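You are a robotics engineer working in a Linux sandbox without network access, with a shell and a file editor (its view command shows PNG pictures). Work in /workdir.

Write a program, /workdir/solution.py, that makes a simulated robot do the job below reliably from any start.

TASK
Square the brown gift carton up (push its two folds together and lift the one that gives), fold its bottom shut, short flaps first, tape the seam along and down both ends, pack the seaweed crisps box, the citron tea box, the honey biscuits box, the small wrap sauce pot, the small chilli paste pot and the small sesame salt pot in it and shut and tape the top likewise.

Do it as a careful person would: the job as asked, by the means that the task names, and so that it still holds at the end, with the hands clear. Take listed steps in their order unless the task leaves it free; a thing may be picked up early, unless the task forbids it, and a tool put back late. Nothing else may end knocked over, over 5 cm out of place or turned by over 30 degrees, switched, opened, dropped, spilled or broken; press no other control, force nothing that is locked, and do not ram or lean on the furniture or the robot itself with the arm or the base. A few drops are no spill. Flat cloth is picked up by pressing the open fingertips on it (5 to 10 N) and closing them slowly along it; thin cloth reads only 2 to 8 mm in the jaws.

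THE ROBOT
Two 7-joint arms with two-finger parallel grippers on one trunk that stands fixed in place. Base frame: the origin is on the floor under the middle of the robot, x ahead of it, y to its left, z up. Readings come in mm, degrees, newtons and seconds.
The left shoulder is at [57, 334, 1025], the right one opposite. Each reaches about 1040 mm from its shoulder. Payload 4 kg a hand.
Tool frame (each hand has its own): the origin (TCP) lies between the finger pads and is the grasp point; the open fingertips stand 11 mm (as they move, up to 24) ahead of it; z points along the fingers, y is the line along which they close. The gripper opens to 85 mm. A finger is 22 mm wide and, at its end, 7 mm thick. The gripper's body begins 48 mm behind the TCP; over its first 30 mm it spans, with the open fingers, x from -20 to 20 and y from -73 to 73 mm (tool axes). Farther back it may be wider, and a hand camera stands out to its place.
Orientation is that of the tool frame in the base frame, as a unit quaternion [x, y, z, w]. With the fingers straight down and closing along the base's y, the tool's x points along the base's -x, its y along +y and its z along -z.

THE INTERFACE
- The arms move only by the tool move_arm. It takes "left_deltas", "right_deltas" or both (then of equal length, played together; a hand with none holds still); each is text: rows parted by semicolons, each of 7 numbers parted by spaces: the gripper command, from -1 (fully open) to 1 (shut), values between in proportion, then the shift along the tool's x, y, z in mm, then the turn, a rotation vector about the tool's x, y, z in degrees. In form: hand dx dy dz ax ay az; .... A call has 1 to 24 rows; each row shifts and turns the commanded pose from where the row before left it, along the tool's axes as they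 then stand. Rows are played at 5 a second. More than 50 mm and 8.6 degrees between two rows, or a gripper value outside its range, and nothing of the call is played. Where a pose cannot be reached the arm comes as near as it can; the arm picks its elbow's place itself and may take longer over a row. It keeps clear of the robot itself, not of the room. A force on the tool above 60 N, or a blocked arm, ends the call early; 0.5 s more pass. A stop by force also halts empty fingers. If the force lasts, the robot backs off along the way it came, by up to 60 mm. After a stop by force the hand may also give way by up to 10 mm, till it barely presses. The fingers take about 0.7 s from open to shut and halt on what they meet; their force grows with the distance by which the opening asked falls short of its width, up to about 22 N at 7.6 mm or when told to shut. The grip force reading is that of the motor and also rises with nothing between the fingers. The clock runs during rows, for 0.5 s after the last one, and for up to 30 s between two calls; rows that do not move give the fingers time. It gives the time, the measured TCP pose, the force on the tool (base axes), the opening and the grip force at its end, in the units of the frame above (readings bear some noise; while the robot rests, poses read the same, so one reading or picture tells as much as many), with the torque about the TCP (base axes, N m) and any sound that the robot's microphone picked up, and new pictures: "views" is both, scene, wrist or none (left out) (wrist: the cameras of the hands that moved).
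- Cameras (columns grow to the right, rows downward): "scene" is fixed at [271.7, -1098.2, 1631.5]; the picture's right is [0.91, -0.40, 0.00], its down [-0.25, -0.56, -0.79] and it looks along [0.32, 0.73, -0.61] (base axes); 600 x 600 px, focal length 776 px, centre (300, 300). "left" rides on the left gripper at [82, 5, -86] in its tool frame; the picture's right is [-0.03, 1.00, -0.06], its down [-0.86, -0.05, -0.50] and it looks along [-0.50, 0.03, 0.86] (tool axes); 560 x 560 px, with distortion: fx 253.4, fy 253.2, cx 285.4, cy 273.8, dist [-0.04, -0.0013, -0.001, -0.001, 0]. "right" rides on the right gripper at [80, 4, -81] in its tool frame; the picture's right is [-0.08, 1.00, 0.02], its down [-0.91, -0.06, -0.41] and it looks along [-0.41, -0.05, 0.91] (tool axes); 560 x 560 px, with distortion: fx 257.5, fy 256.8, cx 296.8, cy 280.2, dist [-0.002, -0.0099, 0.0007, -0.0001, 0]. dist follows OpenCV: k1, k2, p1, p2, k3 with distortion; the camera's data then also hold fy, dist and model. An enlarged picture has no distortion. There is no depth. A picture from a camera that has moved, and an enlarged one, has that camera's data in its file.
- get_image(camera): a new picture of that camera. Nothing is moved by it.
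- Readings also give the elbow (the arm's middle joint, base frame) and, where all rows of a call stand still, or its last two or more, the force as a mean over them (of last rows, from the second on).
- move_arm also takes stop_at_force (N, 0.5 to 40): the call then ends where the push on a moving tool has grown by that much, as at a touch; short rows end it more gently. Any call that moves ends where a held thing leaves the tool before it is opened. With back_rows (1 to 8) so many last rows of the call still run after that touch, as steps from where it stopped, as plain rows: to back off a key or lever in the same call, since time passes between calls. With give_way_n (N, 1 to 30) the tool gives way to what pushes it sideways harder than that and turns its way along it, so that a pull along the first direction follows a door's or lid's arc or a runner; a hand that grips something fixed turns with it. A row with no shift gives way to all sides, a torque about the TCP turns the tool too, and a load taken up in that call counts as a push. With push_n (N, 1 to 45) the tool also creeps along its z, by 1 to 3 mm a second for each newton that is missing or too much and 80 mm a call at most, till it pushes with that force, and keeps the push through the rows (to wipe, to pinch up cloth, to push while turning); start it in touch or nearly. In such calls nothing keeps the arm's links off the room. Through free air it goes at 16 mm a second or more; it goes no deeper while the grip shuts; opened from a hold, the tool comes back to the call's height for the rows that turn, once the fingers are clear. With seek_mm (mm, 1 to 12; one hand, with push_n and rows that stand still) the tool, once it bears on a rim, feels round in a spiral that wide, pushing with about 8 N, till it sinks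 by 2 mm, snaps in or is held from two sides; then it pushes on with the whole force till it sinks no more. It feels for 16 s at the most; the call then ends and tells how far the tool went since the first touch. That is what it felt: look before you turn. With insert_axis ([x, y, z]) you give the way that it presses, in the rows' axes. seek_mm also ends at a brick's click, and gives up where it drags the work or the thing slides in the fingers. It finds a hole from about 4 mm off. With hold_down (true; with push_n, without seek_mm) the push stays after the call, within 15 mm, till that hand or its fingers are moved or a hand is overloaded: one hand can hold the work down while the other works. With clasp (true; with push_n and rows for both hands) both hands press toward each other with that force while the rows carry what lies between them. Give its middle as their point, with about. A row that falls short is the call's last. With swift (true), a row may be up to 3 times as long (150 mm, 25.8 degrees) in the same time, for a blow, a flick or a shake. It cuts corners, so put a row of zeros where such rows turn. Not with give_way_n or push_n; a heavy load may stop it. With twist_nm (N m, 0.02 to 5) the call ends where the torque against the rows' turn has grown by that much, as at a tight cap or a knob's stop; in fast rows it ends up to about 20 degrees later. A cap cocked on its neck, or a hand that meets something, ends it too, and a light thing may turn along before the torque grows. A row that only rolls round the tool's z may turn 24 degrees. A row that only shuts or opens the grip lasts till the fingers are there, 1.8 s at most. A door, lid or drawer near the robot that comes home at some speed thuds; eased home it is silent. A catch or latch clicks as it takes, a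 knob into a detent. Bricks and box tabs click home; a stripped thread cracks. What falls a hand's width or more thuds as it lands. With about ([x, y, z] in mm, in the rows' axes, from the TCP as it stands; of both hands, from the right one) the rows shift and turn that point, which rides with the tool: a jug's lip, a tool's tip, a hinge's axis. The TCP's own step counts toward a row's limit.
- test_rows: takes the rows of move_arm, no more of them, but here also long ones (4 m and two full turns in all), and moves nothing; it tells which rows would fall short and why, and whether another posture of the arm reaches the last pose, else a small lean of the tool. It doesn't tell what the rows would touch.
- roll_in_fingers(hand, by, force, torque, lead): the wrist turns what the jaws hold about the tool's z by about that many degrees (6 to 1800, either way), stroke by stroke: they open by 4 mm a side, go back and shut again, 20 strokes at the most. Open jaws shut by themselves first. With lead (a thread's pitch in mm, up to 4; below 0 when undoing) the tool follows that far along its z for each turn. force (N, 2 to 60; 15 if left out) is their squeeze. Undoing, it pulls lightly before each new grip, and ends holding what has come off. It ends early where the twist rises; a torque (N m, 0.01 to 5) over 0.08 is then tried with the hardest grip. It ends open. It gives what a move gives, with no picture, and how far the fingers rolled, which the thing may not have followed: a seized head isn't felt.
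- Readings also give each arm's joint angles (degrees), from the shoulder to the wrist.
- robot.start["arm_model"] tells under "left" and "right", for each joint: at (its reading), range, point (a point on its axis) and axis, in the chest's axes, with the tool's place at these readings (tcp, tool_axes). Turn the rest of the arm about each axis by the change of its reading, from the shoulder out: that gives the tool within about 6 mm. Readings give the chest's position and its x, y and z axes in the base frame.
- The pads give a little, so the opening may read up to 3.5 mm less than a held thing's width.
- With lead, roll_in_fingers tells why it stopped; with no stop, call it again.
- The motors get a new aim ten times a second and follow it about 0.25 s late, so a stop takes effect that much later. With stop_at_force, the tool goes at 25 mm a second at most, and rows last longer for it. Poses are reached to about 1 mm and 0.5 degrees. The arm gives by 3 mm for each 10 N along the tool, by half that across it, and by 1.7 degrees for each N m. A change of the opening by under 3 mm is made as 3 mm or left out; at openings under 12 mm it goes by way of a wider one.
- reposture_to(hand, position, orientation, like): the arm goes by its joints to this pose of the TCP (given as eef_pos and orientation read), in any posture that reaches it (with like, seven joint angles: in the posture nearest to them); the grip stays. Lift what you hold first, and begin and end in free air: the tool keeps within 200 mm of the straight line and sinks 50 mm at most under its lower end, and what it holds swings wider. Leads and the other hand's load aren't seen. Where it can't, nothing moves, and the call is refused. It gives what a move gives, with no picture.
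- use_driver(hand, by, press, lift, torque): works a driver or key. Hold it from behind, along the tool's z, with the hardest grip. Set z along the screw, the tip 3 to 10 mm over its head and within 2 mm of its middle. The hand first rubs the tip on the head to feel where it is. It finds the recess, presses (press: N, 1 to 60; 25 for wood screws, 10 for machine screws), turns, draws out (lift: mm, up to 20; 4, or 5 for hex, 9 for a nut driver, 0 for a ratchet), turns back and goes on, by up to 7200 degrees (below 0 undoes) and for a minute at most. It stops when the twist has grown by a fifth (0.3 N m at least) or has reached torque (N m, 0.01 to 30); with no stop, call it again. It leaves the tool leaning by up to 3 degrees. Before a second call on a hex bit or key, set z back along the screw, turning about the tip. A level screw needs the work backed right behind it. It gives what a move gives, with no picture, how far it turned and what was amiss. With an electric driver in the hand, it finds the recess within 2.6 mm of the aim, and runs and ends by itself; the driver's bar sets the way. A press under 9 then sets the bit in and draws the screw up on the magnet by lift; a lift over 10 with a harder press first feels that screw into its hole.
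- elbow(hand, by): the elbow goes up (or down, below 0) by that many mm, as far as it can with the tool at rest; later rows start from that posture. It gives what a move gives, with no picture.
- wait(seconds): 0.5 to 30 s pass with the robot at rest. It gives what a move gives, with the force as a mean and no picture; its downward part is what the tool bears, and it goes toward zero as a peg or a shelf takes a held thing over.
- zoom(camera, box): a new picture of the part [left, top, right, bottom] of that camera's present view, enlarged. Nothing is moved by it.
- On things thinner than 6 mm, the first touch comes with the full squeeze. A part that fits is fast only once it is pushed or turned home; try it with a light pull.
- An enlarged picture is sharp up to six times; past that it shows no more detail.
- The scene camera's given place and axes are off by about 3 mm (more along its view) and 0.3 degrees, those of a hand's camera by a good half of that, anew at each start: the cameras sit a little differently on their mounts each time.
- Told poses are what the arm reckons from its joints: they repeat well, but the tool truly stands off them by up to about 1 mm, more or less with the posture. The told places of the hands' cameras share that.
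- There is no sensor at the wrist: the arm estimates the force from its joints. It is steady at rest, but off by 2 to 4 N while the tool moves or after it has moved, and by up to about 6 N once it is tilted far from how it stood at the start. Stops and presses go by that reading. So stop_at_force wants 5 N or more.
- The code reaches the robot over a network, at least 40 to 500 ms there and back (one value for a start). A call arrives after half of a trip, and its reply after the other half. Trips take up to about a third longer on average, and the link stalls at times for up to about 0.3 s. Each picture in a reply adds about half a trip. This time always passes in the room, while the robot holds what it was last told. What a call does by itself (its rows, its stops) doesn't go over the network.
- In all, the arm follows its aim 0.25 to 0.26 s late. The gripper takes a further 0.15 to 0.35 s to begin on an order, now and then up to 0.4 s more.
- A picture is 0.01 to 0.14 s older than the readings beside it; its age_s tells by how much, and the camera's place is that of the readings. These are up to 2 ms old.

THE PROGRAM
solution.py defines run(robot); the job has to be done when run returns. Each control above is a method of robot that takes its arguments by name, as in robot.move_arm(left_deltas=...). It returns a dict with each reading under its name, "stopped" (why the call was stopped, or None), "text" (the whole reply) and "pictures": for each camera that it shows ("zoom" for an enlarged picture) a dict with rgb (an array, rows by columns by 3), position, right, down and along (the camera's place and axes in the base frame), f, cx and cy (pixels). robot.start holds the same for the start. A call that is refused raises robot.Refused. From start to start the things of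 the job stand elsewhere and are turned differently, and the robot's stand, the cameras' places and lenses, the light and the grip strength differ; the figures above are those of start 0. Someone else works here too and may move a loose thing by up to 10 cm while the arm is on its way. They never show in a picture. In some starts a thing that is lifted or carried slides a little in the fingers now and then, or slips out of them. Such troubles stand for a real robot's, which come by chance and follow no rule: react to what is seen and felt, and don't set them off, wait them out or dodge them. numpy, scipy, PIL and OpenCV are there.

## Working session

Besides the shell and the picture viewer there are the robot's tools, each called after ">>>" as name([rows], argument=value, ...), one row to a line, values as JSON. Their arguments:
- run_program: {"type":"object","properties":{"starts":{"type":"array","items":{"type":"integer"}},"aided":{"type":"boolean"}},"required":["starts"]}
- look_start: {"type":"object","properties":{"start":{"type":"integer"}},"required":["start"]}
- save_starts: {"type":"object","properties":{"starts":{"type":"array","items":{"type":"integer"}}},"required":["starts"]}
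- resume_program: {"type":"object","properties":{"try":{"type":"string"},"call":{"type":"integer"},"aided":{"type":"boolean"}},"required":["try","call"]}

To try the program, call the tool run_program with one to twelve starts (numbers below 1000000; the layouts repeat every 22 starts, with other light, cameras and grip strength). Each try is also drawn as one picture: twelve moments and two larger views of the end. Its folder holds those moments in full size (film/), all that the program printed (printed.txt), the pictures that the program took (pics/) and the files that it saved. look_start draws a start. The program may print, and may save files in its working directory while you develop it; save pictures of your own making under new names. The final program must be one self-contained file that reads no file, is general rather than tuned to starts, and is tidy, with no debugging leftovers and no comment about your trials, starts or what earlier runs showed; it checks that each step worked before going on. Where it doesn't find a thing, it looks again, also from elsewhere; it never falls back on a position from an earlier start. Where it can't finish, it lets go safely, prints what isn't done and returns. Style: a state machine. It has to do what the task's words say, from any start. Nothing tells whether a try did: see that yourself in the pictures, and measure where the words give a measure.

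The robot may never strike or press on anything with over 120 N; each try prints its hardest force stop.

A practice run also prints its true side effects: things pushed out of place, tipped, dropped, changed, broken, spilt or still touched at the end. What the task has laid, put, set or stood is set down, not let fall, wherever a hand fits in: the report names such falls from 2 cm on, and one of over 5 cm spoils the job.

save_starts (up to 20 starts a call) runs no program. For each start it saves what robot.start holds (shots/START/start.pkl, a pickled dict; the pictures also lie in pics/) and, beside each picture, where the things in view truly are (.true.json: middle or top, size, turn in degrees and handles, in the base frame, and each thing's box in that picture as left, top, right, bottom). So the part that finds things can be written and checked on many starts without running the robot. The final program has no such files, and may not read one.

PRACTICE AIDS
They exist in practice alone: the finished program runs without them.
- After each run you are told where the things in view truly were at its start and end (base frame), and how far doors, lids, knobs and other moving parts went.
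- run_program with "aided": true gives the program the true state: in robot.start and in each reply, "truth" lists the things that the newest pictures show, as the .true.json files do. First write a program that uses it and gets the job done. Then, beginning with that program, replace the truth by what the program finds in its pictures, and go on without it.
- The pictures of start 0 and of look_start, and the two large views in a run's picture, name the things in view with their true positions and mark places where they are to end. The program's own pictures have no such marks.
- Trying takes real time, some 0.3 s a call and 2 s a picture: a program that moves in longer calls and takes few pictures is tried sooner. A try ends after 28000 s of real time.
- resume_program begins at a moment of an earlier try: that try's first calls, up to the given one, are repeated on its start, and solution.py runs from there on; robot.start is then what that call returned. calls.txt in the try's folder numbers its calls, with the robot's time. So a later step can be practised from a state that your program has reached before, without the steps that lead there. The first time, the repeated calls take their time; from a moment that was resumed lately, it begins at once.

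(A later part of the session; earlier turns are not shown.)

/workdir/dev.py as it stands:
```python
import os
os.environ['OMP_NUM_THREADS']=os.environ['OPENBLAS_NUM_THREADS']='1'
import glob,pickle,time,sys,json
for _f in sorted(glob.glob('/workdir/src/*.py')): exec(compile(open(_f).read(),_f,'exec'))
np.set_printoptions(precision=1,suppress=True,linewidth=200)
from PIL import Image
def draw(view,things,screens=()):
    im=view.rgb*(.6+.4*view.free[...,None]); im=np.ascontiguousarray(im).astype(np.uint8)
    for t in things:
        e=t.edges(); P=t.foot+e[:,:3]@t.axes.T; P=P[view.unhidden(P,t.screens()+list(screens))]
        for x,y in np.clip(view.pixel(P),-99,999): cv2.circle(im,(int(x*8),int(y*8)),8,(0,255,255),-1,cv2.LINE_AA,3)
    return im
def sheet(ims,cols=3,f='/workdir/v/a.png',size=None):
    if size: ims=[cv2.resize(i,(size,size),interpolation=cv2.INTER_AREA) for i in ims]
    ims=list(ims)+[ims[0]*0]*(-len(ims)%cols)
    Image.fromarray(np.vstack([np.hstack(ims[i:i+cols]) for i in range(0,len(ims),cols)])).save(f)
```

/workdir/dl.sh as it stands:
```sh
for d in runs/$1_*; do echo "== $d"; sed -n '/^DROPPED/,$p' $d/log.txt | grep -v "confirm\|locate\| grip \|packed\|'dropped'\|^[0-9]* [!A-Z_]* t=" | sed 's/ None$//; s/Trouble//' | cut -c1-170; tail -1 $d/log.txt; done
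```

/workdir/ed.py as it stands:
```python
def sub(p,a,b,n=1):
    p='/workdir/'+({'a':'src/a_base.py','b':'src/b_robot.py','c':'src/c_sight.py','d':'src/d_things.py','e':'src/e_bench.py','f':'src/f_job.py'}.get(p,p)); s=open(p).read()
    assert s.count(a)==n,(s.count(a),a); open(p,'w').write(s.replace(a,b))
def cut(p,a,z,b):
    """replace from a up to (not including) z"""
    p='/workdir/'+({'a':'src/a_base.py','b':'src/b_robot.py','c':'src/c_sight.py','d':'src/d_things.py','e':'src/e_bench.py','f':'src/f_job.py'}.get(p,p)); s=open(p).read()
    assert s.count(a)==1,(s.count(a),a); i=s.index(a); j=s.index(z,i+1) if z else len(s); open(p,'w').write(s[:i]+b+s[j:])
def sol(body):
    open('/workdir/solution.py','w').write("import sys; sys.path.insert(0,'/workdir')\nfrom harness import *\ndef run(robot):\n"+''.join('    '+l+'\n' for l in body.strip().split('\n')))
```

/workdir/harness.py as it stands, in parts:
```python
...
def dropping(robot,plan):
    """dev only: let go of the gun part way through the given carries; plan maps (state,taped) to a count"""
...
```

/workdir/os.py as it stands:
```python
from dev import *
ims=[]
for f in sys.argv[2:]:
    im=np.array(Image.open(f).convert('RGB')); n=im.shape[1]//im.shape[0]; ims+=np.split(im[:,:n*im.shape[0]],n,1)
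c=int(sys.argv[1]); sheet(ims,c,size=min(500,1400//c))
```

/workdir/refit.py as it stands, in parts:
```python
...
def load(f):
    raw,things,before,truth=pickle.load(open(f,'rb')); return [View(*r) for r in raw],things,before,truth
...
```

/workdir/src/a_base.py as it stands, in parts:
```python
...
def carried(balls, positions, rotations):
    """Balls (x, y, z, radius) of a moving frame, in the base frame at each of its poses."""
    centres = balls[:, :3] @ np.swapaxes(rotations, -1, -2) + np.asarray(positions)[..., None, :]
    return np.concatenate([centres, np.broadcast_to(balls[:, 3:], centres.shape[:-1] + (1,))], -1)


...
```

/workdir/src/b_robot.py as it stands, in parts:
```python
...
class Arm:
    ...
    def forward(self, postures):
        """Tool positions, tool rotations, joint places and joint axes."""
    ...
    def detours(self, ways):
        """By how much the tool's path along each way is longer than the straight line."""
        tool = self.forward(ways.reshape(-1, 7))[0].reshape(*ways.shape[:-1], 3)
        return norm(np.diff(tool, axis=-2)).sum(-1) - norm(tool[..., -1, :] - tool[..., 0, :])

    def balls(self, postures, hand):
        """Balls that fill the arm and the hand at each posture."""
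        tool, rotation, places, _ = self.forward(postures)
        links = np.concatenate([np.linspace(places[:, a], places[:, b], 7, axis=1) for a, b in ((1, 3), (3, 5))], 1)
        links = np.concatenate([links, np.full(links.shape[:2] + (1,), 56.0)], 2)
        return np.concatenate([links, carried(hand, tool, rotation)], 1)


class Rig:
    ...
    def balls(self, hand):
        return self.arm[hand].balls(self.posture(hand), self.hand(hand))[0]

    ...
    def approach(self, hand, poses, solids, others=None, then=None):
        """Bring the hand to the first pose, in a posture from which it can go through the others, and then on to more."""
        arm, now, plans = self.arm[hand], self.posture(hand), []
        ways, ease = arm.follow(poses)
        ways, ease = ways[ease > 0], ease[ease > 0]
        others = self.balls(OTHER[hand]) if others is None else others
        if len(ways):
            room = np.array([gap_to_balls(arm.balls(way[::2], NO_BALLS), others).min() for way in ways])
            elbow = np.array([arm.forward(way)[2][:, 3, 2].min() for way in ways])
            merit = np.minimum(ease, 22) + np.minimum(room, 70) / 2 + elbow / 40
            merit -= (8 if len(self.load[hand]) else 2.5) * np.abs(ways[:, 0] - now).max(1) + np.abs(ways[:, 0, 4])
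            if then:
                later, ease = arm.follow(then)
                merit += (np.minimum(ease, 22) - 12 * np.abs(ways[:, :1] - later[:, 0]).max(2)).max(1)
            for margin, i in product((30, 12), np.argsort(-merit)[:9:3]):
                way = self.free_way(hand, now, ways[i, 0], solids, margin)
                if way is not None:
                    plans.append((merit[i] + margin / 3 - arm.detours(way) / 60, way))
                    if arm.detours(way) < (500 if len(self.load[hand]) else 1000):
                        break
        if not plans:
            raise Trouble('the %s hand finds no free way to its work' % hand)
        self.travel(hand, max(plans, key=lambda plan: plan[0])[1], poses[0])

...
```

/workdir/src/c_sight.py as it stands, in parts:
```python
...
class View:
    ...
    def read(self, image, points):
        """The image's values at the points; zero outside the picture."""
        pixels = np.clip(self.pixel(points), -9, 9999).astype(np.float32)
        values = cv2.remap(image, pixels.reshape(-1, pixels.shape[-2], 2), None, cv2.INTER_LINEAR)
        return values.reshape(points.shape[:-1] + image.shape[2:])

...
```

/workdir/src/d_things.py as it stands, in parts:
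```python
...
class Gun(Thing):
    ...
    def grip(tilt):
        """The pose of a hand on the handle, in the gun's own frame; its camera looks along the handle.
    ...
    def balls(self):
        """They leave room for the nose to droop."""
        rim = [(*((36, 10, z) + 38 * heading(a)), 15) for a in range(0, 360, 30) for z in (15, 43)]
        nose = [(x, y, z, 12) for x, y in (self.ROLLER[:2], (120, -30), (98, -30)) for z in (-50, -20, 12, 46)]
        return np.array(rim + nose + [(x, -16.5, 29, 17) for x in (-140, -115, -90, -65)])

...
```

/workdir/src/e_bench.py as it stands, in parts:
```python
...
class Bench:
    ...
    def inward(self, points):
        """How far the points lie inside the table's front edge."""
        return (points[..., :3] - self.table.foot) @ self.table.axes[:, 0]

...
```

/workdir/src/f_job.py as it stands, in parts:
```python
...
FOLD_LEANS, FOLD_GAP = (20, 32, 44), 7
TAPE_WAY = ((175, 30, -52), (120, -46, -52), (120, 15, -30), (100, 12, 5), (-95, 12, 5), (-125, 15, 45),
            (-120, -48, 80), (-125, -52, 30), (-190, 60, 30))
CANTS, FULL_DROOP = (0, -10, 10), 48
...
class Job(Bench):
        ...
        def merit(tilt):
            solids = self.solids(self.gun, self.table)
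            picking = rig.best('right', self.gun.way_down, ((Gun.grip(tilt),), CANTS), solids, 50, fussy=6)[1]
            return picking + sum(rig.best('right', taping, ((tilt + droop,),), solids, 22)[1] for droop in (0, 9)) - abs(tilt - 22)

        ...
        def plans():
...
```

>>> run_program(starts=[5,14,3,10], aided=true)

```text
start 5: the program ran to its end; ended at 826 s after 290 calls; force stops 0; side effects: gift gun on the floor; picture: runs/067_start5/film.png
truly, at the start (base frame, mm): brown gift carton middle [667.0, -29.0, 733.0], turned -75.0 degrees; seaweed crisps box middle [733.0, 252.0, 753.0], turned -114.0 degrees; brown gift carton inside top [629.0, -39.0, 814.0], turned -75.0 degrees; citron tea box middle [689.0, 304.0, 753.0], turned -125.0 degrees; honey biscuits box middle [629.0, 355.0, 753.0], turned -125.0 degrees; small wrap sauce pot middle [563.0, 309.0, 753.0], turned 130.0 degrees; small chilli paste pot middle [667.0, 198.0, 753.0], turned 165.0 degrees; small sesame salt pot middle [613.0, 255.0, 753.0], turned 48.0 degrees; brown gift carton left bottom flap middle [581.0, -26.0, 739.0], turned to 0.0 degrees (shut 90.0, open 0.0); brown gift carton front bottom flap middle [584.0, -51.0, 733.0], turned to 0.0 degrees (shut 90.0, open 0.0); brown gift carton left wall middle [661.0, -5.0, 739.0], turned to 2.0 degrees (shut 90.0, open 0.0); brown gift carton back bottom flap middle [625.0, -206.0, 742.0], turned to 0.0 degrees (shut 90.0, open 0.0); goods tray middle [657.0, 274.0, 737.0], turned -137.0 degrees; brown gift carton right bottom flap middle [635.0, -229.0, 736.0], turned to -0.0 degrees (shut 90.0, open 0.0); brown gift carton back wall middle [708.0, -184.0, 742.0], turned to 178.0 degrees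 (shut 90.0, open 0.0); brown gift carton left top flap middle [741.0, 16.0, 739.0], turned to 0.0 degrees (shut 90.0, open 0.0)
truly, at the end (base frame, mm): brown gift carton middle [582.0, -152.0, 857.0], turned -86.0 degrees; seaweed crisps box middle [733.0, 252.0, 753.0], turned -114.0 degrees; brown gift carton inside top [663.0, -147.0, 897.0], turned -86.0 degrees; citron tea box middle [689.0, 304.0, 753.0], turned -125.0 degrees; honey biscuits box middle [629.0, 355.0, 753.0], turned -125.0 degrees; small wrap sauce pot middle [563.0, 309.0, 753.0], turned 130.0 degrees; small chilli paste pot middle [667.0, 198.0, 753.0], turned 165.0 degrees; small sesame salt pot middle [613.0, 255.0, 753.0], turned 48.0 degrees; brown gift carton front bottom flap middle [614.0, -150.0, 928.0], turned to 52.5 degrees (shut 90.0, open 0.0); brown gift carton left bottom flap middle [658.0, -83.0, 900.0], turned to 88.7 degrees (shut 90.0, open 0.0); brown gift carton left wall middle [656.0, -43.0, 857.0], turned to 88.1 degrees (shut 90.0, open 0.0); brown gift carton right bottom flap middle [669.0, -215.0, 900.0], turned to 88.7 degrees (shut 90.0, open 0.0); brown gift carton right wall middle [671.0, -256.0, 857.0], turned to 88.1 degrees (shut 90.0, open 0.0); brown gift carton back bottom flap middle [713.0, -148.0, 928.0], turned to 52.6 degrees (shut 90.0, open 0.0); brown gift carton left top flap middle [656.0, -43.0, 775.0], turned to -0.0 degrees (shut 90.0, open 0.0); brown gift carton front top flap middle [582.0, -152.0, 771.0], turned to 0.8 degrees (shut 90.0, open 0.0)
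truly, parts that move: brown gift carton left bottom flap turns from 90 (shut) to 0 (open) degrees: 0 at the start, 0 to 92.1 on the way, 88.7 at the end; brown gift carton front bottom flap turns from 90 (shut) to 0 (open) degrees: 0 at the start, -0.2 to 90.3 on the way, 52.5 at the end; brown gift carton left wall turns from 90 (shut) to 0 (open) degrees: 2 at the start, 2 to 90.8 on the way, 88.1 at the end; brown gift carton back bottom flap turns from 90 (shut) to 0 (open) degrees: 0 at the start, 0 to 90.3 on the way, 52.6 at the end; brown gift carton right bottom flap turns from 90 (shut) to 0 (open) degrees: -0 at the start, -0 to 91.9 on the way, 88.7 at the end; brown gift carton back wall turns from 90 (shut) to 0 (open) degrees: 178 at the start, 45 to 178 on the way, 91.9 at the end; brown gift carton left top flap turns from 90 (shut) to 0 (open) degrees: 0 at the start, 0 to 0 on the way, -0 at the end; brown gift carton right wall turns from 90 (shut) to 0 (open) degrees: 2 at the start, 2 to 135 on the way, 88.1 at the end

start 14: the program ran to its end; ended at 802 s after 303 calls; force stops 0; side effects: none; picture: runs/067_start14/film.png
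truly, at the start (base frame, mm): brown gift carton middle [681.0, -175.0, 733.0], turned -86.0 degrees; seaweed crisps box middle [611.0, 87.0, 753.0], turned -14.0 degrees; brown gift carton inside top [642.0, -177.0, 814.0], turned -86.0 degrees; citron tea box middle [665.0, 224.0, 753.0], turned -102.0 degrees; honey biscuits box middle [648.0, 145.0, 753.0], turned -5.0 degrees; small wrap sauce pot middle [729.0, 109.0, 753.0], turned 18.0 degrees; small chilli paste pot middle [746.0, 195.0, 753.0], turned 172.0 degrees; small sesame salt pot middle [692.0, 34.0, 753.0], turned -120.0 degrees; brown gift carton left bottom flap middle [597.0, -155.0, 739.0], turned to 0.0 degrees (shut 90.0, open 0.0); brown gift carton front bottom flap middle [595.0, -180.0, 733.0], turned to 0.0 degrees (shut 90.0, open 0.0); brown gift carton back bottom flap middle [605.0, -340.0, 742.0], turned to 0.0 degrees (shut 90.0, open 0.0); brown gift carton left wall middle [680.0, -150.0, 739.0], turned to 2.0 degrees (shut 90.0, open 0.0); brown gift carton right bottom flap middle [611.0, -365.0, 735.0], turned to -0.0 degrees (shut 90.0, open 0.0); brown gift carton back wall middle [692.0, -334.0, 742.0], turned to 178.0 degrees (shut 90.0, open 0.0); brown gift carton right wall middle [693.0, -360.0, 735.0], turned to 2.0 degrees (shut 90.0, open 0.0); brown gift carton left top flap middle [762.0, -144.0, 739.0], turned to 0.0 degrees (shut 90.0, open 0.0)
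truly, at the end (base frame, mm): brown gift carton middle [579.0, -200.0, 857.0], turned -89.0 degrees; seaweed crisps box middle [611.0, 87.0, 753.0], turned -14.0 degrees; citron tea box middle [665.0, 224.0, 753.0], turned -102.0 degrees; honey biscuits box middle [648.0, 145.0, 753.0], turned -5.0 degrees; small wrap sauce pot middle [729.0, 109.0, 753.0], turned 18.0 degrees; small chilli paste pot middle [746.0, 195.0, 753.0], turned 172.0 degrees; small sesame salt pot middle [692.0, 34.0, 753.0], turned -120.0 degrees; brown gift carton front bottom flap middle [611.0, -200.0, 928.0], turned to 52.3 degrees (shut 90.0, open 0.0); brown gift carton left bottom flap middle [659.0, -136.0, 900.0], turned to 88.6 degrees (shut 90.0, open 0.0); brown gift carton left wall middle [660.0, -95.0, 857.0], turned to 88.2 degrees (shut 90.0, open 0.0); brown gift carton right bottom flap middle [663.0, -268.0, 900.0], turned to 88.6 degrees (shut 90.0, open 0.0); brown gift carton back bottom flap middle [710.0, -204.0, 928.0], turned to 52.5 degrees (shut 90.0, open 0.0); brown gift carton right wall middle [662.0, -309.0, 857.0], turned to 88.2 degrees (shut 90.0, open 0.0); brown gift carton left top flap middle [660.0, -95.0, 775.0], turned to -0.0 degrees (shut 90.0, open 0.0); brown gift carton front top flap middle [580.0, -200.0, 771.0], turned to 1.2 degrees (shut 90.0, open 0.0); brown gift carton back wall middle [743.0, -204.0, 857.0], turned to 91.8 degrees (shut 90.0, open 0.0)
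truly, parts that move: brown gift carton left bottom flap turns from 90 (shut) to 0 (open) degrees: 0 at the start, 0 to 91.8 on the way, 88.6 at the end; brown gift carton front bottom flap turns from 90 (shut) to 0 (open) degrees: 0 at the start, -0.6 to 90.3 on the way, 52.3 at the end; brown gift carton back bottom flap turns from 90 (shut) to 0 (open) degrees: 0 at the start, 0 to 90.3 on the way, 52.5 at the end; brown gift carton left wall turns from 90 (shut) to 0 (open) degrees: 2 at the start, 2 to 91.9 on the way, 88.2 at the end; brown gift carton right bottom flap turns from 90 (shut) to 0 (open) degrees: -0 at the start, -0 to 91.8 on the way, 88.6 at the end; brown gift carton back wall turns from 90 (shut) to 0 (open) degrees: 178 at the start, 45 to 178 on the way, 91.8 at the end; brown gift carton right wall turns from 90 (shut) to 0 (open) degrees: 2 at the start, 2 to 135 on the way, 88.2 at the end; brown gift carton left top flap turns from 90 (shut) to 0 (open) degrees: 0 at the start, 0 to 0 on the way, -0 at the end

start 3: the program ran to its end; ended at 1368 s after 489 calls; force stops 0; side effects: none; picture: runs/067_start3/film.png
truly, at the start (base frame, mm): brown gift carton middle [630.0, -364.0, 735.0], turned -102.0 degrees; seaweed crisps box middle [736.0, -89.0, 755.0], turned -132.0 degrees; brown gift carton inside top [591.0, -356.0, 817.0], turned -102.0 degrees; citron tea box middle [691.0, -151.0, 755.0], turned 145.0 degrees; honey biscuits box middle [761.0, -7.0, 755.0], turned -25.0 degrees; small wrap sauce pot middle [692.0, 34.0, 755.0], turned -154.0 degrees; small chilli paste pot middle [629.0, -97.0, 755.0], turned 115.0 degrees; small sesame salt pot middle [650.0, -27.0, 755.0], turned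 130.0 degrees; brown gift carton left bottom flap middle [555.0, -323.0, 742.0], turned to 0.0 degrees (shut 90.0, open 0.0); brown gift carton front bottom flap middle [546.0, -346.0, 735.0], turned to 0.0 degrees (shut 90.0, open 0.0); goods tray middle [699.0, -55.0, 739.0], turned 148.0 degrees; brown gift carton left wall middle [635.0, -340.0, 742.0], turned to 2.0 degrees (shut 90.0, open 0.0); brown gift carton back bottom flap middle [513.0, -503.0, 744.0], turned to 0.0 degrees (shut 90.0, open 0.0); brown gift carton back wall middle [598.0, -521.0, 744.0], turned to 178.0 degrees (shut 90.0, open 0.0); brown gift carton left top flap middle [716.0, -356.0, 742.0], turned to 0.0 degrees (shut 90.0, open 0.0); brown gift carton front top flap middle [715.0, -382.0, 735.0], turned to 0.0 degrees (shut 90.0, open 0.0)
truly, at the end (base frame, mm): brown gift carton middle [493.0, -571.0, 860.0], turned -99.0 degrees; seaweed crisps box middle [736.0, -88.0, 755.0], turned -132.0 degrees; brown gift carton inside top [574.0, -583.0, 899.0], turned -99.0 degrees; citron tea box middle [691.0, -150.0, 755.0], turned 145.0 degrees; honey biscuits box middle [761.0, -7.0, 755.0], turned -25.0 degrees; small wrap sauce pot middle [706.0, 55.0, 755.0], turned -161.0 degrees; small chilli paste pot middle [649.0, -39.0, 755.0], turned 118.0 degrees; small sesame salt pot middle [671.0, 12.0, 755.0], turned 133.0 degrees; brown gift carton front bottom flap middle [533.0, -577.0, 905.0], turned to 90.3 degrees (shut 90.0, open 0.0); brown gift carton right bottom flap middle [564.0, -651.0, 901.0], turned to 90.0 degrees (shut 90.0, open 0.0); brown gift carton right wall middle [557.0, -691.0, 860.0], turned to 88.3 degrees (shut 90.0, open 0.0); brown gift carton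 front top flap middle [494.0, -571.0, 773.0], turned to 1.2 degrees (shut 90.0, open 0.0); brown gift carton back bottom flap middle [614.0, -594.0, 905.0], turned to 90.3 degrees (shut 90.0, open 0.0); brown gift carton left bottom flap middle [582.0, -520.0, 901.0], turned to 90.0 degrees (shut 90.0, open 0.0); brown gift carton right top flap middle [557.0, -690.0, 777.0], turned to 1.3 degrees (shut 90.0, open 0.0); brown gift carton left wall middle [590.0, -480.0, 860.0], turned to 88.3 degrees (shut 90.0, open 0.0)
truly, parts that move: brown gift carton left bottom flap turns from 90 (shut) to 0 (open) degrees: 0 at the start, 0 to 91.8 on the way, 90 at the end; brown gift carton front bottom flap turns from 90 (shut) to 0 (open) degrees: 0 at the start, -0.5 to 90.3 on the way, 90.3 at the end; brown gift carton left wall turns from 90 (shut) to 0 (open) degrees: 2 at the start, 2 to 91.4 on the way, 88.3 at the end; brown gift carton back bottom flap turns from 90 (shut) to 0 (open) degrees: 0 at the start, 0 to 90.3 on the way, 90.3 at the end; brown gift carton back wall turns from 90 (shut) to 0 (open) degrees: 178 at the start, 45 to 178 on the way, 91.7 at the end; brown gift carton left top flap turns from 90 (shut) to 0 (open) degrees: 0 at the start, 0 to 0.7 on the way, 0.7 at the end; brown gift carton front top flap turns from 90 (shut) to 0 (open) degrees: 0 at the start, -0.1 to 1.5 on the way, 1.2 at the end; brown gift carton back top flap turns from 90 (shut) to 0 (open) degrees: 0 at the start, -0.3 to 2.5 on the way, 0.7 at the end

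start 10: the program ran to its end; ended at 917 s after 327 calls; force stops 0; side effects: none; picture: runs/067_start10/film.png
truly, at the start (base frame, mm): brown gift carton middle [675.0, -108.0, 734.0], turned -112.0 degrees; seaweed crisps box middle [807.0, 122.0, 754.0], turned 82.0 degrees; brown gift carton inside top [639.0, -94.0, 815.0], turned -112.0 degrees; citron tea box middle [652.0, 158.0, 754.0], turned 76.0 degrees; honey biscuits box middle [730.0, 124.0, 754.0], turned 165.0 degrees; small wrap sauce pot middle [632.0, 75.0, 754.0], turned -100.0 degrees; small chilli paste pot middle [791.0, 31.0, 754.0], turned 107.0 degrees; small sesame salt pot middle [704.0, 48.0, 754.0], turned -167.0 degrees; brown gift carton back bottom flap middle [536.0, -225.0, 743.0], turned to 0.0 degrees (shut 90.0, open 0.0); brown gift carton right bottom flap middle [530.0, -249.0, 737.0], turned to -0.0 degrees (shut 90.0, open 0.0); brown gift carton front bottom flap middle [595.0, -76.0, 734.0], turned to 0.0 degrees (shut 90.0, open 0.0); brown gift carton left bottom flap middle [608.0, -54.0, 740.0], turned to 0.0 degrees (shut 90.0, open 0.0); goods tray middle [713.0, 104.0, 738.0], turned -107.0 degrees; brown gift carton back wall middle [616.0, -257.0, 743.0], turned to 178.0 degrees (shut 90.0, open 0.0); brown gift carton left wall middle [685.0, -85.0, 740.0], turned to 2.0 degrees (shut 90.0, open 0.0); brown gift carton back top flap middle [696.0, -289.0, 743.0], turned to 0.0 degrees (shut 90.0, open 0.0)
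truly, at the end (base frame, mm): brown gift carton middle [564.0, -188.0, 858.0], turned -91.0 degrees; seaweed crisps box middle [807.0, 122.0, 754.0], turned 82.0 degrees; brown gift carton inside top [646.0, -190.0, 898.0], turned -91.0 degrees; citron tea box middle [652.0, 158.0, 754.0], turned 76.0 degrees; honey biscuits box middle [730.0, 124.0, 754.0], turned 165.0 degrees; small wrap sauce pot middle [632.0, 75.0, 754.0], turned -100.0 degrees; small chilli paste pot middle [791.0, 31.0, 754.0], turned 107.0 degrees; small sesame salt pot middle [704.0, 48.0, 754.0], turned -167.0 degrees; brown gift carton left bottom flap middle [646.0, -127.0, 901.0], turned to 88.7 degrees (shut 90.0, open 0.0); brown gift carton front bottom flap middle [596.0, -189.0, 929.0], turned to 52.3 degrees (shut 90.0, open 0.0); brown gift carton right bottom flap middle [645.0, -259.0, 901.0], turned to 88.7 degrees (shut 90.0, open 0.0); brown gift carton left wall middle [649.0, -86.0, 858.0], turned to 88.0 degrees (shut 90.0, open 0.0); brown gift carton right wall middle [643.0, -300.0, 858.0], turned to 88.0 degrees (shut 90.0, open 0.0); brown gift carton back bottom flap middle [695.0, -197.0, 929.0], turned to 52.5 degrees (shut 90.0, open 0.0); brown gift carton left top flap middle [649.0, -86.0, 776.0], turned to -0.0 degrees (shut 90.0, open 0.0); brown gift carton right top flap middle [643.0, -300.0, 776.0], turned to 0.0 degrees (shut 90.0, open 0.0)
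truly, parts that move: brown gift carton back bottom flap turns from 90 (shut) to 0 (open) degrees: 0 at the start, 0 to 90.3 on the way, 52.5 at the end; brown gift carton right bottom flap turns from 90 (shut) to 0 (open) degrees: -0 at the start, -0 to 91.5 on the way, 88.7 at the end; brown gift carton front bottom flap turns from 90 (shut) to 0 (open) degrees: 0 at the start, -0.5 to 90.3 on the way, 52.3 at the end; brown gift carton left bottom flap turns from 90 (shut) to 0 (open) degrees: 0 at the start, 0 to 92.2 on the way, 88.7 at the end; brown gift carton back wall turns from 90 (shut) to 0 (open) degrees: 178 at the start, 45 to 178 on the way, 92 at the end; brown gift carton left wall turns from 90 (shut) to 0 (open) degrees: 2 at the start, 2 to 90.7 on the way, 88 at the end; brown gift carton back top flap turns from 90 (shut) to 0 (open) degrees: 0 at the start, 0 to 2.8 on the way, 1.7 at the end; brown gift carton right wall turns from 90 (shut) to 0 (open) degrees: 2 at the start, 2 to 135 on the way, 88 at the end
```

```bash
cd /workdir && ./dl.sh 067
```

```text
== runs/067_start10
DROPPED 157 [638.1 -533.3 995.]
   174 search 0.11 [589. -665.9 752.5] [-8.5 -7. 57.2]
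   182 search 0.10 [579. -667.5 749.6] [-10.7 -7.4 75.2]
   192 search 0.11 [739.9 -36.8 850.4] [-89.6 4.5 125.3]
FAILED 192 ('the tape gun is not to be found') fetch_gun:510 find_fallen_gun:149
   205 search 0.11 [589.6 -665.4 752.7] [-9. -6.9 56.9]
   213 search 0.11 [595.8 -669.5 748.2] [-9.9 -7.5 68.8]
   223 search 0.11 [530.8 -62.5 975.7] [-81.1 50.4 -76.5]
FAILED 223 ('the tape gun is not to be found') fetch_gun:510 find_fallen_gun:149
   236 search 0.11 [590.2 -665.7 752.5] [-8.7 -7.1 57.7]
   244 search 0.10 [631.9 -616.9 892.6] [-163.4 43.1 -54.8]
   254 search 0.10 [750.3 28.1 759.5] [153.9 -15.1 -30.8]
FAILED 254 ('the tape gun is not to be found') fetch_gun:510 find_fallen_gun:149
   267 search 0.11 [588.6 -666.3 751.7] [-8.5 -7.1 57.5]
   275 search 0.10 [573.9 -626.6 857.4] [-19.4 21.1 -116.]
   285 search 0.11 [743.1 -16.1 848.2] [-90.3 3.7 125.4]
FAILED 285 ('the tape gun is not to be found') fetch_gun:510 find_fallen_gun:149
   298 search 0.11 [589.5 -663.9 751.2] [-8.5 -7. 54.1]
   306 search 0.11 [554.3 -645.6 816.5] [-8.7 1.7 -113.8]
   317 search 0.12 [548.6 -51.6 950.] [-100.5 45.6 -101.9]
FAILED 317 ('the tape gun is not to be found') fetch_gun:510 find_fallen_gun:149
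321 FETCH_GUN t=917 real=1005
== runs/067_start14
DROPPED 158 [647.7 -485.2 972.2]
   176 search 0.40 [755.5 -379.5 761.7] [-92.9 -21. -90.7] ([[757.0, -379.0, 763.0]], -93.0, 90)
   182 search 0.33 [755.4 -378.8 765.5] [-92.9 -19.3 -90.1]
   plan (90, 14, -10, 0)
FAILED 188 ('the tape gun is not properly between the fingers') fetch_gun:523 take:190
   REFUSED reposture_to right it found no way there; nothing moved
   203 search 0.35 [755.4 -379.4 763.] [-92.8 -20.8 -90.6] ([[756.0, -379.0, 763.0]], -93.0, 90)
   210 search 0.33 [756.1 -380.4 761.5] [-93.2 -21. -89.9]
   plan (90, 14, -10, 0)
FAILED 216 ('the tape gun is not properly between the fingers') fetch_gun:523 take:190
   230 search 0.33 [753.8 -378.7 766.1] [-91.6 -18.4 -91.5] ([[756.0, -379.0, 763.0]], -93.0, 90)
   237 search 0.33 [754.7 -379.9 764.2] [-92.7 -20. -89.9]
   plan (90, 14, -10, 0)
FAILED 243 ('the tape gun is not properly between the fingers') fetch_gun:523 take:190
   256 search 0.36 [754.8 -379.4 762.7] [-92.6 -20.9 -90.5] ([[755.0, -379.0, 763.0]], -93.0, 90)
   263 search 0.33 [755.2 -380.4 762.] [-93. -21.2 -90.2]
   plan (90, 14, -10, 0)
FAILED 269 ('the tape gun is not properly between the fingers') fetch_gun:523 take:190
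   282 search 0.35 [753.2 -378.4 763.7] [-92.1 -20.6 -90.1] ([[754.0, -379.0, 763.0]], -92.0, 90)
   289 search 0.33 [753.7 -378.4 763.] [-92.3 -20.6 -90.2]
   plan (90, 14, -10, 0)
FAILED 295 ('the tape gun is not properly between the fingers') fetch_gun:523 take:190
302 FETCH_GUN t=802 real=905
== runs/067_start3
DROPPED 134 [586.4 -663.2 1014.]
   152 search 0.45 [708.7 -559.6 761.3] [174.9 1.1 -1.2] ([[710.0, -561.0, 762.0]], 175.0, 0)
   162 search 0.41 [708.5 -559.3 761.1] [174.9 0.9 -1.1]
   plan (0, 0, 5, 180)
   185 search 0.47 [516.3 -683.1 759.5] [-35.5 -0.1 0.3] ([[520.0, -686.0, 762.0]], -36.0, 0)
   193 search 0.47 [516.7 -683.1 758.6] [-35.3 -0.3 0.] ([[520.0, -686.0, 762.0]], -36.0, 0)
   REFUSED reposture_to right it found no way there; nothing moved
   218 tape:440 heard: thud
DROPPED 219 [585.6 -685.7 1013.]
   237 search 0.28 [493.1 -776.5 768.8] [72.3 -19.1 -90.6] ([[495.0, -779.0, 765.0]], 73.0, 90)
   243 search 0.32 [492.9 -777.5 764.] [72.5 -20. -90.] ([[495.0, -779.0, 765.0]], 73.0, 90)
   plan (90, -14, 20, 180)
FAILED 249 ('the tape gun is not properly between the fingers') fetch_gun:523 take:190
   263 search 0.31 [491.3 -776.4 762.9] [72.2 -20.7 -89.6] ([[492.0, -779.0, 765.0]], 72.0, 90)
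   270 search 0.31 [490.8 -776.5 763.3] [71.9 -19.9 -89.4] ([[492.0, -779.0, 765.0]], 72.0, 90)
   plan (90, -14, 20, 180)
FAILED 276 ('the tape gun is not properly between the fingers') fetch_gun:523 take:190
   291 search 0.32 [489.5 -776.1 764.] [71.5 -20.1 -89.7] ([[491.0, -778.0, 765.0]], 72.0, 90)
   297 search 0.32 [488.8 -775.7 763.9] [71.1 -19.8 -89.6] ([[491.0, -778.0, 765.0]], 72.0, 90)
   plan (90, 0, 5, 180)
   320 search 0.48 [472.9 -672.3 760.7] [-52.9 0.1 -0.7] ([[475.0, -675.0, 762.0]], -53.0, 0)
   330 search 0.45 [473.7 -673.6 758.7] [-53. -0. -0.9] ([[475.0, -675.0, 762.0]], -53.0, 0)
   plan (0, 0, 35, 180)
   353 search 0.47 [518.8 -686.7 758.9] [-35.6 -0.5 0.6] ([[522.0, -689.0, 762.0]], -36.0, 0)
   361 search 0.46 [520.1 -686.6 759.3] [-35.4 0.1 -0.5] ([[522.0, -689.0, 762.0]], -36.0, 0)
   REFUSED reposture_to right it found no way there; nothing moved
   393 tape:453 heard: rip, rip
   396 lead:445 heard: rip
   399 tape:468 heard: rip, rip, rip
   400 tape:468 heard: rip
   406 tape:474 heard: rip, rip
   416 press:449 heard: rip
   418 tape:489 heard: rip, rip
   425 lead:445 heard: snap
DROPPED 428 [606.2 -187.6 1107.3]
   REFUSED reposture_to left it found no way there; nothing moved
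   REFUSED reposture_to left it found no way there; nothing moved
   REFUSED reposture_to left it found no way there; nothing moved
   REFUSED reposture_to left it found no way there; nothing moved
   462 search 0.17 [610. -421. 768.2] [104.1 -18.8 -90.9] ([[614.0, -421.0, 765.0]], 105.0, 90)
   471 search 0.10 [610.9 -924. 853.8] [-145.8 18.3 -19.6]
   478 search 0.20 [612.5 -421.1 767.5] [104.7 -18.1 -89.]
FAILED 478 ('the tape gun is not to be found') fetch_gun:510 find_fallen_gun:149
478 !FETCH_GUN t=1368 real=1572
== runs/067_start5
DROPPED 130 [725.8 -469.8 971.6]
   147 search 0.13 [545.9 -464.3 846.8] [96. 18.2 90.2]
   155 search 0.13 [591.6 -380.2 890.8] [-99.6 41.1 -115.]
   165 search 0.14 [548.8 28.7 903.8] [-92.3 22.9 -90.1]
FAILED 165 ('the tape gun is not to be found') fetch_gun:510 find_fallen_gun:149
   177 search 0.13 [544.2 -464.7 828.4] [96.8 8.7 -90.5]
   185 search 0.12 [589.3 -376.2 890.9] [-98.2 40.7 -114.4]
   195 search 0.15 [505.9 -199.4 853.4] [97.9 20.5 -91.6]
FAILED 195 ('the tape gun is not to be found') fetch_gun:510 find_fallen_gun:149
   207 search 0.13 [543.4 -464.9 829.3] [96.5 9.2 -91.2]
   216 search 0.12 [600.3 -382.3 909.2] [-106.3 49.2 -120.5]
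   226 search 0.14 [541.9 18.9 904.3] [-88.3 48.8 -86.5]
FAILED 226 ('the tape gun is not to be found') fetch_gun:510 find_fallen_gun:149
   238 search 0.13 [544.9 -470.1 865.4] [96.9 22.8 -90.]
   246 search 0.13 [589.2 -375.3 892.4] [-97.3 39.8 -113.5]
   256 search 0.13 [493.9 -181.8 912.9] [93.3 44.4 -99.1]
FAILED 256 ('the tape gun is not to be found') fetch_gun:510 find_fallen_gun:149
   268 search 0.13 [544.5 -464.9 829.3] [96.9 8.9 -90.2]
   276 search 0.13 [587.8 -366.3 887.9] [-96.8 37.1 -112.6]
   286 search 0.15 [506. -201.7 851.1] [98.1 19.9 -88.3]
FAILED 286 ('the tape gun is not to be found') fetch_gun:510 find_fallen_gun:149
290 FETCH_GUN t=826 real=923
```

```bash
cd /workdir; grep "fetch_gun:523" runs/067_start14/moves.txt | head -2| cut -c1-130;  grep "fetch_gun:52[3-9]\|lay_gun" runs/067_start3/moves.txt | cut -c1-110 | tail -22; ls runs | sed -n '/^05[6-9]\|^06[0-2]/p' | tr '\n' ' '; for r in 056_start25 056_start41 064_start34 065_start51 065_start59; do grep -H " grip \|lost what" runs/$r/log.txt | cut -c1-150; done
```

```text
187 move fetch_gun:523 r p[ 751.9 -403.5  784.8] lag[0.2 0.  0.5] F[-1.4  0.5  0.9] w38.0/24.9 q[  4  58  15  65  -5  45 -84] 
188 move fetch_gun:523 r p[ 751.8 -403.6  784.5] lag[ 0.1 -0.1  0.2] F[-1.1  0.5  0.5] w50.4/0.0 q[  4  58  15  65  -5  45 -84] 
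249 move fetch_gun:523 r p[ 496.4 -757.3  780.9] lag[-0.3  0.5 -0.1] F[-1.7 -2.3 -2. ] w50.4/0.1 q[-63  71   0
275 move fetch_gun:523 r p[ 495.1 -756.7  780.9] lag[0.2 0.2 0.6] F[-1.7  1.6  1.7] w38.1/38.1 q[-63  70  -1  
276 move fetch_gun:523 r p[ 494.7 -756.7  780.3] lag[-0.2  0.2 -0. ] F[-1.4 -1.   0. ] w49.9/0.0 q[-63  70  -1
302 move fetch_gun:523 r p[ 496.4 -755.   783. ] lag[ 0.4 -0.2  0.6] F[-2.2  1.8 -0.1] w33.9/38.6 q[-52  67   
303 move fetch_gun:527 r p[ 477.5 -737.1  952.5] lag[-0.5  0.4  0.1] F[-1.5  2.1 -6.6] w33.9/38.7 q[-53  54   
304 repo lay_gun_down:545 r p[ 527.3 -681.4  942.1] lag F[-1.9 -2.  -4.3] w33.9/38.5 q[-52  49  12  67 -50  85
305 repo lay_gun_down:545 r p[ 536.5 -707.5  925.6] lag F[-1.5  1.2 -1.4] w33.9/38.4 q[ -53   48   18   82  -7
306 move lay_gun_down:546 r p[ 536.  -706.9  865.9] lag[ 0.1  0.4 -0.3] F[-2.7 -0.5 -0.3] w33.9/38.6 q[ -54   
307 move lay_gun_down:546 r p[ 535.8 -706.5  805.5] lag[-0.1  0.8 -0.7] F[-2.2  0.  -2.8] w33.9/38.4 q[ -54   
308 move lay_gun_down:546 r p[ 536.7 -705.8  782.6] lag[ 0.8  1.5 36.4] F[-2.3 -0.8 -1.4] w33.9/38.8 q[ -56   
309 move lay_gun_down:548 r p[ 536.8 -706.7  781.9] lag[ 0.1 -0.9 -0.7] F[-0.5 -1.5  3.5] w48.0/5.1 q[ -56   6
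310 move lay_gun_down:549 r p[ 504.7 -722.4  815.2] lag[ 11.8   5.3 -12. ] F[-1.9 -1.2 -1.4] w46.7/1.9 q[ -58 
311 move lay_gun_down:549 l p[ 512.4 -169.4 1052.9] lag[-0.3 -0.3 -0. ] F[-1.7  1.2 -1.8] w85.0/0.1 q[  7  35 
335 move fetch_gun:523 r p[ 487.  -691.3  766.7] lag[-0.2 -0.  -0.2] F[-1.5  1.4  5. ] w22.1/38.6 q[ -50   48 
336 move fetch_gun:527 r p[ 469.1 -676.4  907.1] lag[ 1.1 -1.1  0.2] F[-1.2  2.9 -1.1] w22.1/38.4 q[ -45   25 
337 repo lay_gun_down:545 r p[ 551.3 -661.7  896.2] lag F[-1.4 -0.2 -0.7] w22.1/39.2 q[-20  30  16 113 -87   4
338 repo lay_gun_down:545 r p[ 538.2 -700.4  928.7] lag F[-1.7  0.9 -0.9] w22.1/38.4 q[ -10   32   42  108  -7
339 move lay_gun_down:546 r p[ 538.  -699.5  868.1] lag[-0.2  0.7 -0.2] F[ 0.4 -0.1  0.8] w22.1/38.7 q[-17  37
340 move lay_gun_down:546 r p[ 537.2 -699.2  809.1] lag[-1.   1.   0.8] F[-0.4  1.2  1.4] w22.1/38.9 q[ -14   
341 move lay_gun_down:546 r p[ 538.  -700.   765.8] lag[-0.2  0.2 17.5] F[ 0.2 -0.1  4.7] w22.1/38.9 q[ -13   
342 move lay_gun_down:548 r p[ 537.4 -699.1  763.6] lag[-0.6  0.9 -2.2] F[-1.7  0.1  3.7] w46.4/0.0 q[ -13   5
343 move lay_gun_down:549 r p[ 507.9 -678.5  822.5] lag[-0.7  0.4 -1.1] F[-0.1 -0.4  2.4] w46.4/0.0 q[ -12   4
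056_start25 056_start32 056_start33 056_start39 056_start41 056_start43 056_start45 056_start60 057_start25 058_start41 059_start41 060_start25 061_start39 062_start39 runs/056_start25/log.txt:FAILED 151 Trouble('the right hand has lost what it held') tape:422 reach:62 approach:285 travel:326 heed:184
runs/056_start41/log.txt:   132 grip [9.2 2.1 1.5 0. 14.6 1.3] s=0.33 true [4.1 0.6 21.3] 13.7
runs/056_start41/log.txt:FAILED 164 Trouble('the right hand has lost what it held') tape:422 reach:62 approach:285 travel:326 heed:184
runs/064_start34/log.txt:   192 grip [4. 0. -4.2 0. 4.5 -0.1] s=0.15 true [-1.4 1. -15.] 28.5
runs/064_start34/log.txt:   235 grip [0.9 2.6 -0.4 0. 1.3 0.3] s=0.63 true [0.7 1.3 29.8] -0.1
runs/064_start34/log.txt:FAILED 538 Trouble('the right hand has lost what it held') tape:442 reach:62 approach:293 travel:334 heed:184
runs/064_start34/log.txt:   589 grip [6.1 1.7 0.8 0. 1.1 0.3] s=0.63 true [7.7 0.8 29.8] 0.6
runs/065_start51/log.txt:   150 grip [6.3 -1.3 -1.3 0. -1.3 0.3] s=0.61 true [6.7 2.6 28.6] 0.1
runs/065_start51/log.txt:   481 grip [6.3 -1.9 -1.2 0. -2. 0.3] s=0.62 true [8. 2. 29.] -0.7
runs/065_start51/log.txt:FAILED 519 Trouble('the right hand has lost what it held') stow_gun:502 reach:63 approach:304 travel:348 heed:190
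runs/065_start59/log.txt:   150 grip [1.5 2.6 -0.6 0. 1. 0.3] s=0.73 true [-0.9 1.6 29.1] -0.1
runs/065_start59/log.txt:FAILED 442 Trouble('the right hand has lost what it held') tape:442 reach:63 approach:304 travel:348 heed:190
```

```bash
cd /workdir
cat > cp.py <<'E'
from dev import *
class Done(Exception): pass
def travel(s,hand,way,pose): raise Done(way)
Rig.travel=travel
out={'TAPE':[],'STOW_GUN':[]}
for d in sorted(glob.glob('runs/065_*'))+sorted(glob.glob('runs/067_start3')):
    row=[]
    for n,st in re.findall(r'(?m)^(\d+) (TAPE|STOW_GUN) ',open(d+'/log.txt').read()):
        job,state=pickle.load(open(f'{d}/ck_{int(n):03d}.pkl','rb'))
        if state!=st.lower(): continue
        try: getattr(job,state)()
        except Done as e:
            way=e.args[0]; p,R=job.rig.arm['right'].forward(way)[:2]; c=p+R@(job.grip[1].T@(np.array([30,0,29])-job.grip[0])); h=c[:,2]-job.table.foot[2]-29
            row.append('%s %3.0f/%3.0f (%3.0f>%3.0f) in%4.0f n%3d'%(st[0],h.mean(),h.max(),h[0],h[-1],job.inward(c).min(),len(way))); out[st].append((h.mean(),h.max(),len(way)))
    print(d[9:],*row,sep=' | ')
print({k:np.mean(v,0) for k,v in out.items()})
E
./py cp.py
```

```text
start47 | T 192/245 (109>203) in 200 n 35 | S 257/331 (324>110) in 119 n 42 | T 166/276 (107>124) in 212 n 44 | S 210/261 (245>110) in 106 n 34
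start49 | T 193/230 (109>203) in 121 n 34 | S 240/323 (323>110) in 138 n 37 | T 138/208 (109>124) in 126 n 61 | S 199/257 (245>110) in 141 n 33
start51 | T 178/208 (105>203) in 193 n 40 | S 242/329 (329>107) in 110 n 32 | T 173/229 (105>124) in 191 n 53 | S 205/272 (252>107) in 119 n 38
start57 | T 240/330 (109>203) in 142 n 37 | S 241/322 (322>110) in 128 n 44 | T 141/216 (108>124) in 145 n 42 | S 211/276 (243>110) in 129 n 35
start59 | T 198/267 (110>203) in 196 n 48 | S 351/429 (324>110) in 108 n 41 | T 225/429 (109>124) in 185 n 38
start63 | T 196/233 (109>203) in 166 n 32 | S 243/322 (322>110) in 151 n 31 | T 168/238 (110>124) in 160 n 37 | S 210/279 (242>110) in 152 n 44
start64 | T 163/203 (109>203) in 191 n 41 | S 272/335 (326>110) in 137 n 38 | T 127/148 (110>124) in 193 n 34 | S 202/265 (247>110) in 135 n 32
start65 | T 175/216 (109>203) in 226 n 35 | S 288/371 (325>110) in 128 n 39 | T 142/170 (108>124) in 226 n 39 | S 211/270 (250>110) in 130 n 42
start3 | T 179/203 (110>203) in 210 n 47 | T 204/278 (110>203) in 208 n 43 | T 181/237 (108>203) in 206 n 44 | S 254/327 (327>110) in  97 n 47
{'TAPE': array([177.9, 240.2,  41.3]), 'STOW_GUN': array([239.7, 310.5,  38.1])}
```

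```bash
cd /workdir && python3 - <<'E'
from ed import *
sub('b','''                    plans.append((merit[i] + margin / 3 - arm.detours(way) / 60, way))
                    if arm.detours(way) < (500 if len(self.load[hand]) else 1000):
                        break
''','''                    detour = arm.detours(way) / (20 if len(self.load[hand]) else 60)
                    plans.append((merit[i] + margin / 3 - detour, way))
                    if detour < 16:
                        break
''')
sub('f','TAPE_WAY = ((175, 30, -52),','TAPE_WAY = ((175, -15, -52),')
sub('f','(-190, 60, 30))','(-190, 40, 30))')
sub('d','for z in (-50, -20, 12, 46)]','for z in (-35, -12, 12, 46)]')
sub('cp.py',"        try: getattr","        g=job.grip; job.rig.load['right']=carried(job.gun.balls(),-g[1].T@g[0],g[1].T)\n        try: getattr")
E
./py cp.py
```

```text
start47 | T 141/178 (109>158) in 217 n 34 | S 257/331 (324>110) in 119 n 42 | T 139/226 (107> 79) in 210 n 29 | S 210/261 (245>110) in 106 n 34
start49 | T 168/232 (109>158) in 121 n 34 | S 240/323 (323>110) in 138 n 37 | T 135/210 (109> 79) in 126 n 51 | S 199/257 (245>110) in 141 n 33
start51 | T 149/169 (105>158) in 193 n 40 | S 242/329 (329>107) in 110 n 32 | T 110/176 (105> 79) in 191 n 46 | S 205/272 (252>107) in 119 n 38
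start57 | T 224/325 (109>158) in 142 n 37 | S 241/322 (322>110) in 128 n 44 | T  85/126 (108> 79) in 145 n 47 | S 211/276 (243>110) in 129 n 35
start59 | T 182/262 (110>158) in 196 n 46 | S 351/429 (324>110) in 108 n 41 | T 118/177 (109> 79) in 191 n 40
start63 | T 170/210 (109>158) in 166 n 32 | S 243/322 (322>110) in 151 n 31 | T 147/232 (110> 79) in 160 n 36 | S 210/279 (242>110) in 152 n 44
start64 | T 147/181 (109>158) in 191 n 47 | S 272/335 (326>110) in 137 n 38 | T 101/125 (110> 79) in 193 n 33 | S 202/265 (247>110) in 135 n 32
start65 | T 145/173 (109>158) in 226 n 35 | S 288/371 (325>110) in 128 n 39 | T 114/146 (108> 79) in 226 n 39 | S 201/250 (250>110) in 130 n 38
start3 | T 161/194 (110>158) in 210 n 45 | T 155/201 (110>158) in 209 n 52 | T 164/217 (108>158) in 207 n 44 | S 254/327 (327>110) in  97 n 47
{'TAPE': array([145. , 197.8,  40.4]), 'STOW_GUN': array([239.1, 309.3,  37.8])}
```

```bash
cd /workdir && ./py os.py 6 runs/067_start10/o_174* runs/067_start3/o_462* runs/067_start3/o_478_s* runs/067_start5/o_147*
```

```text
(no output)
```

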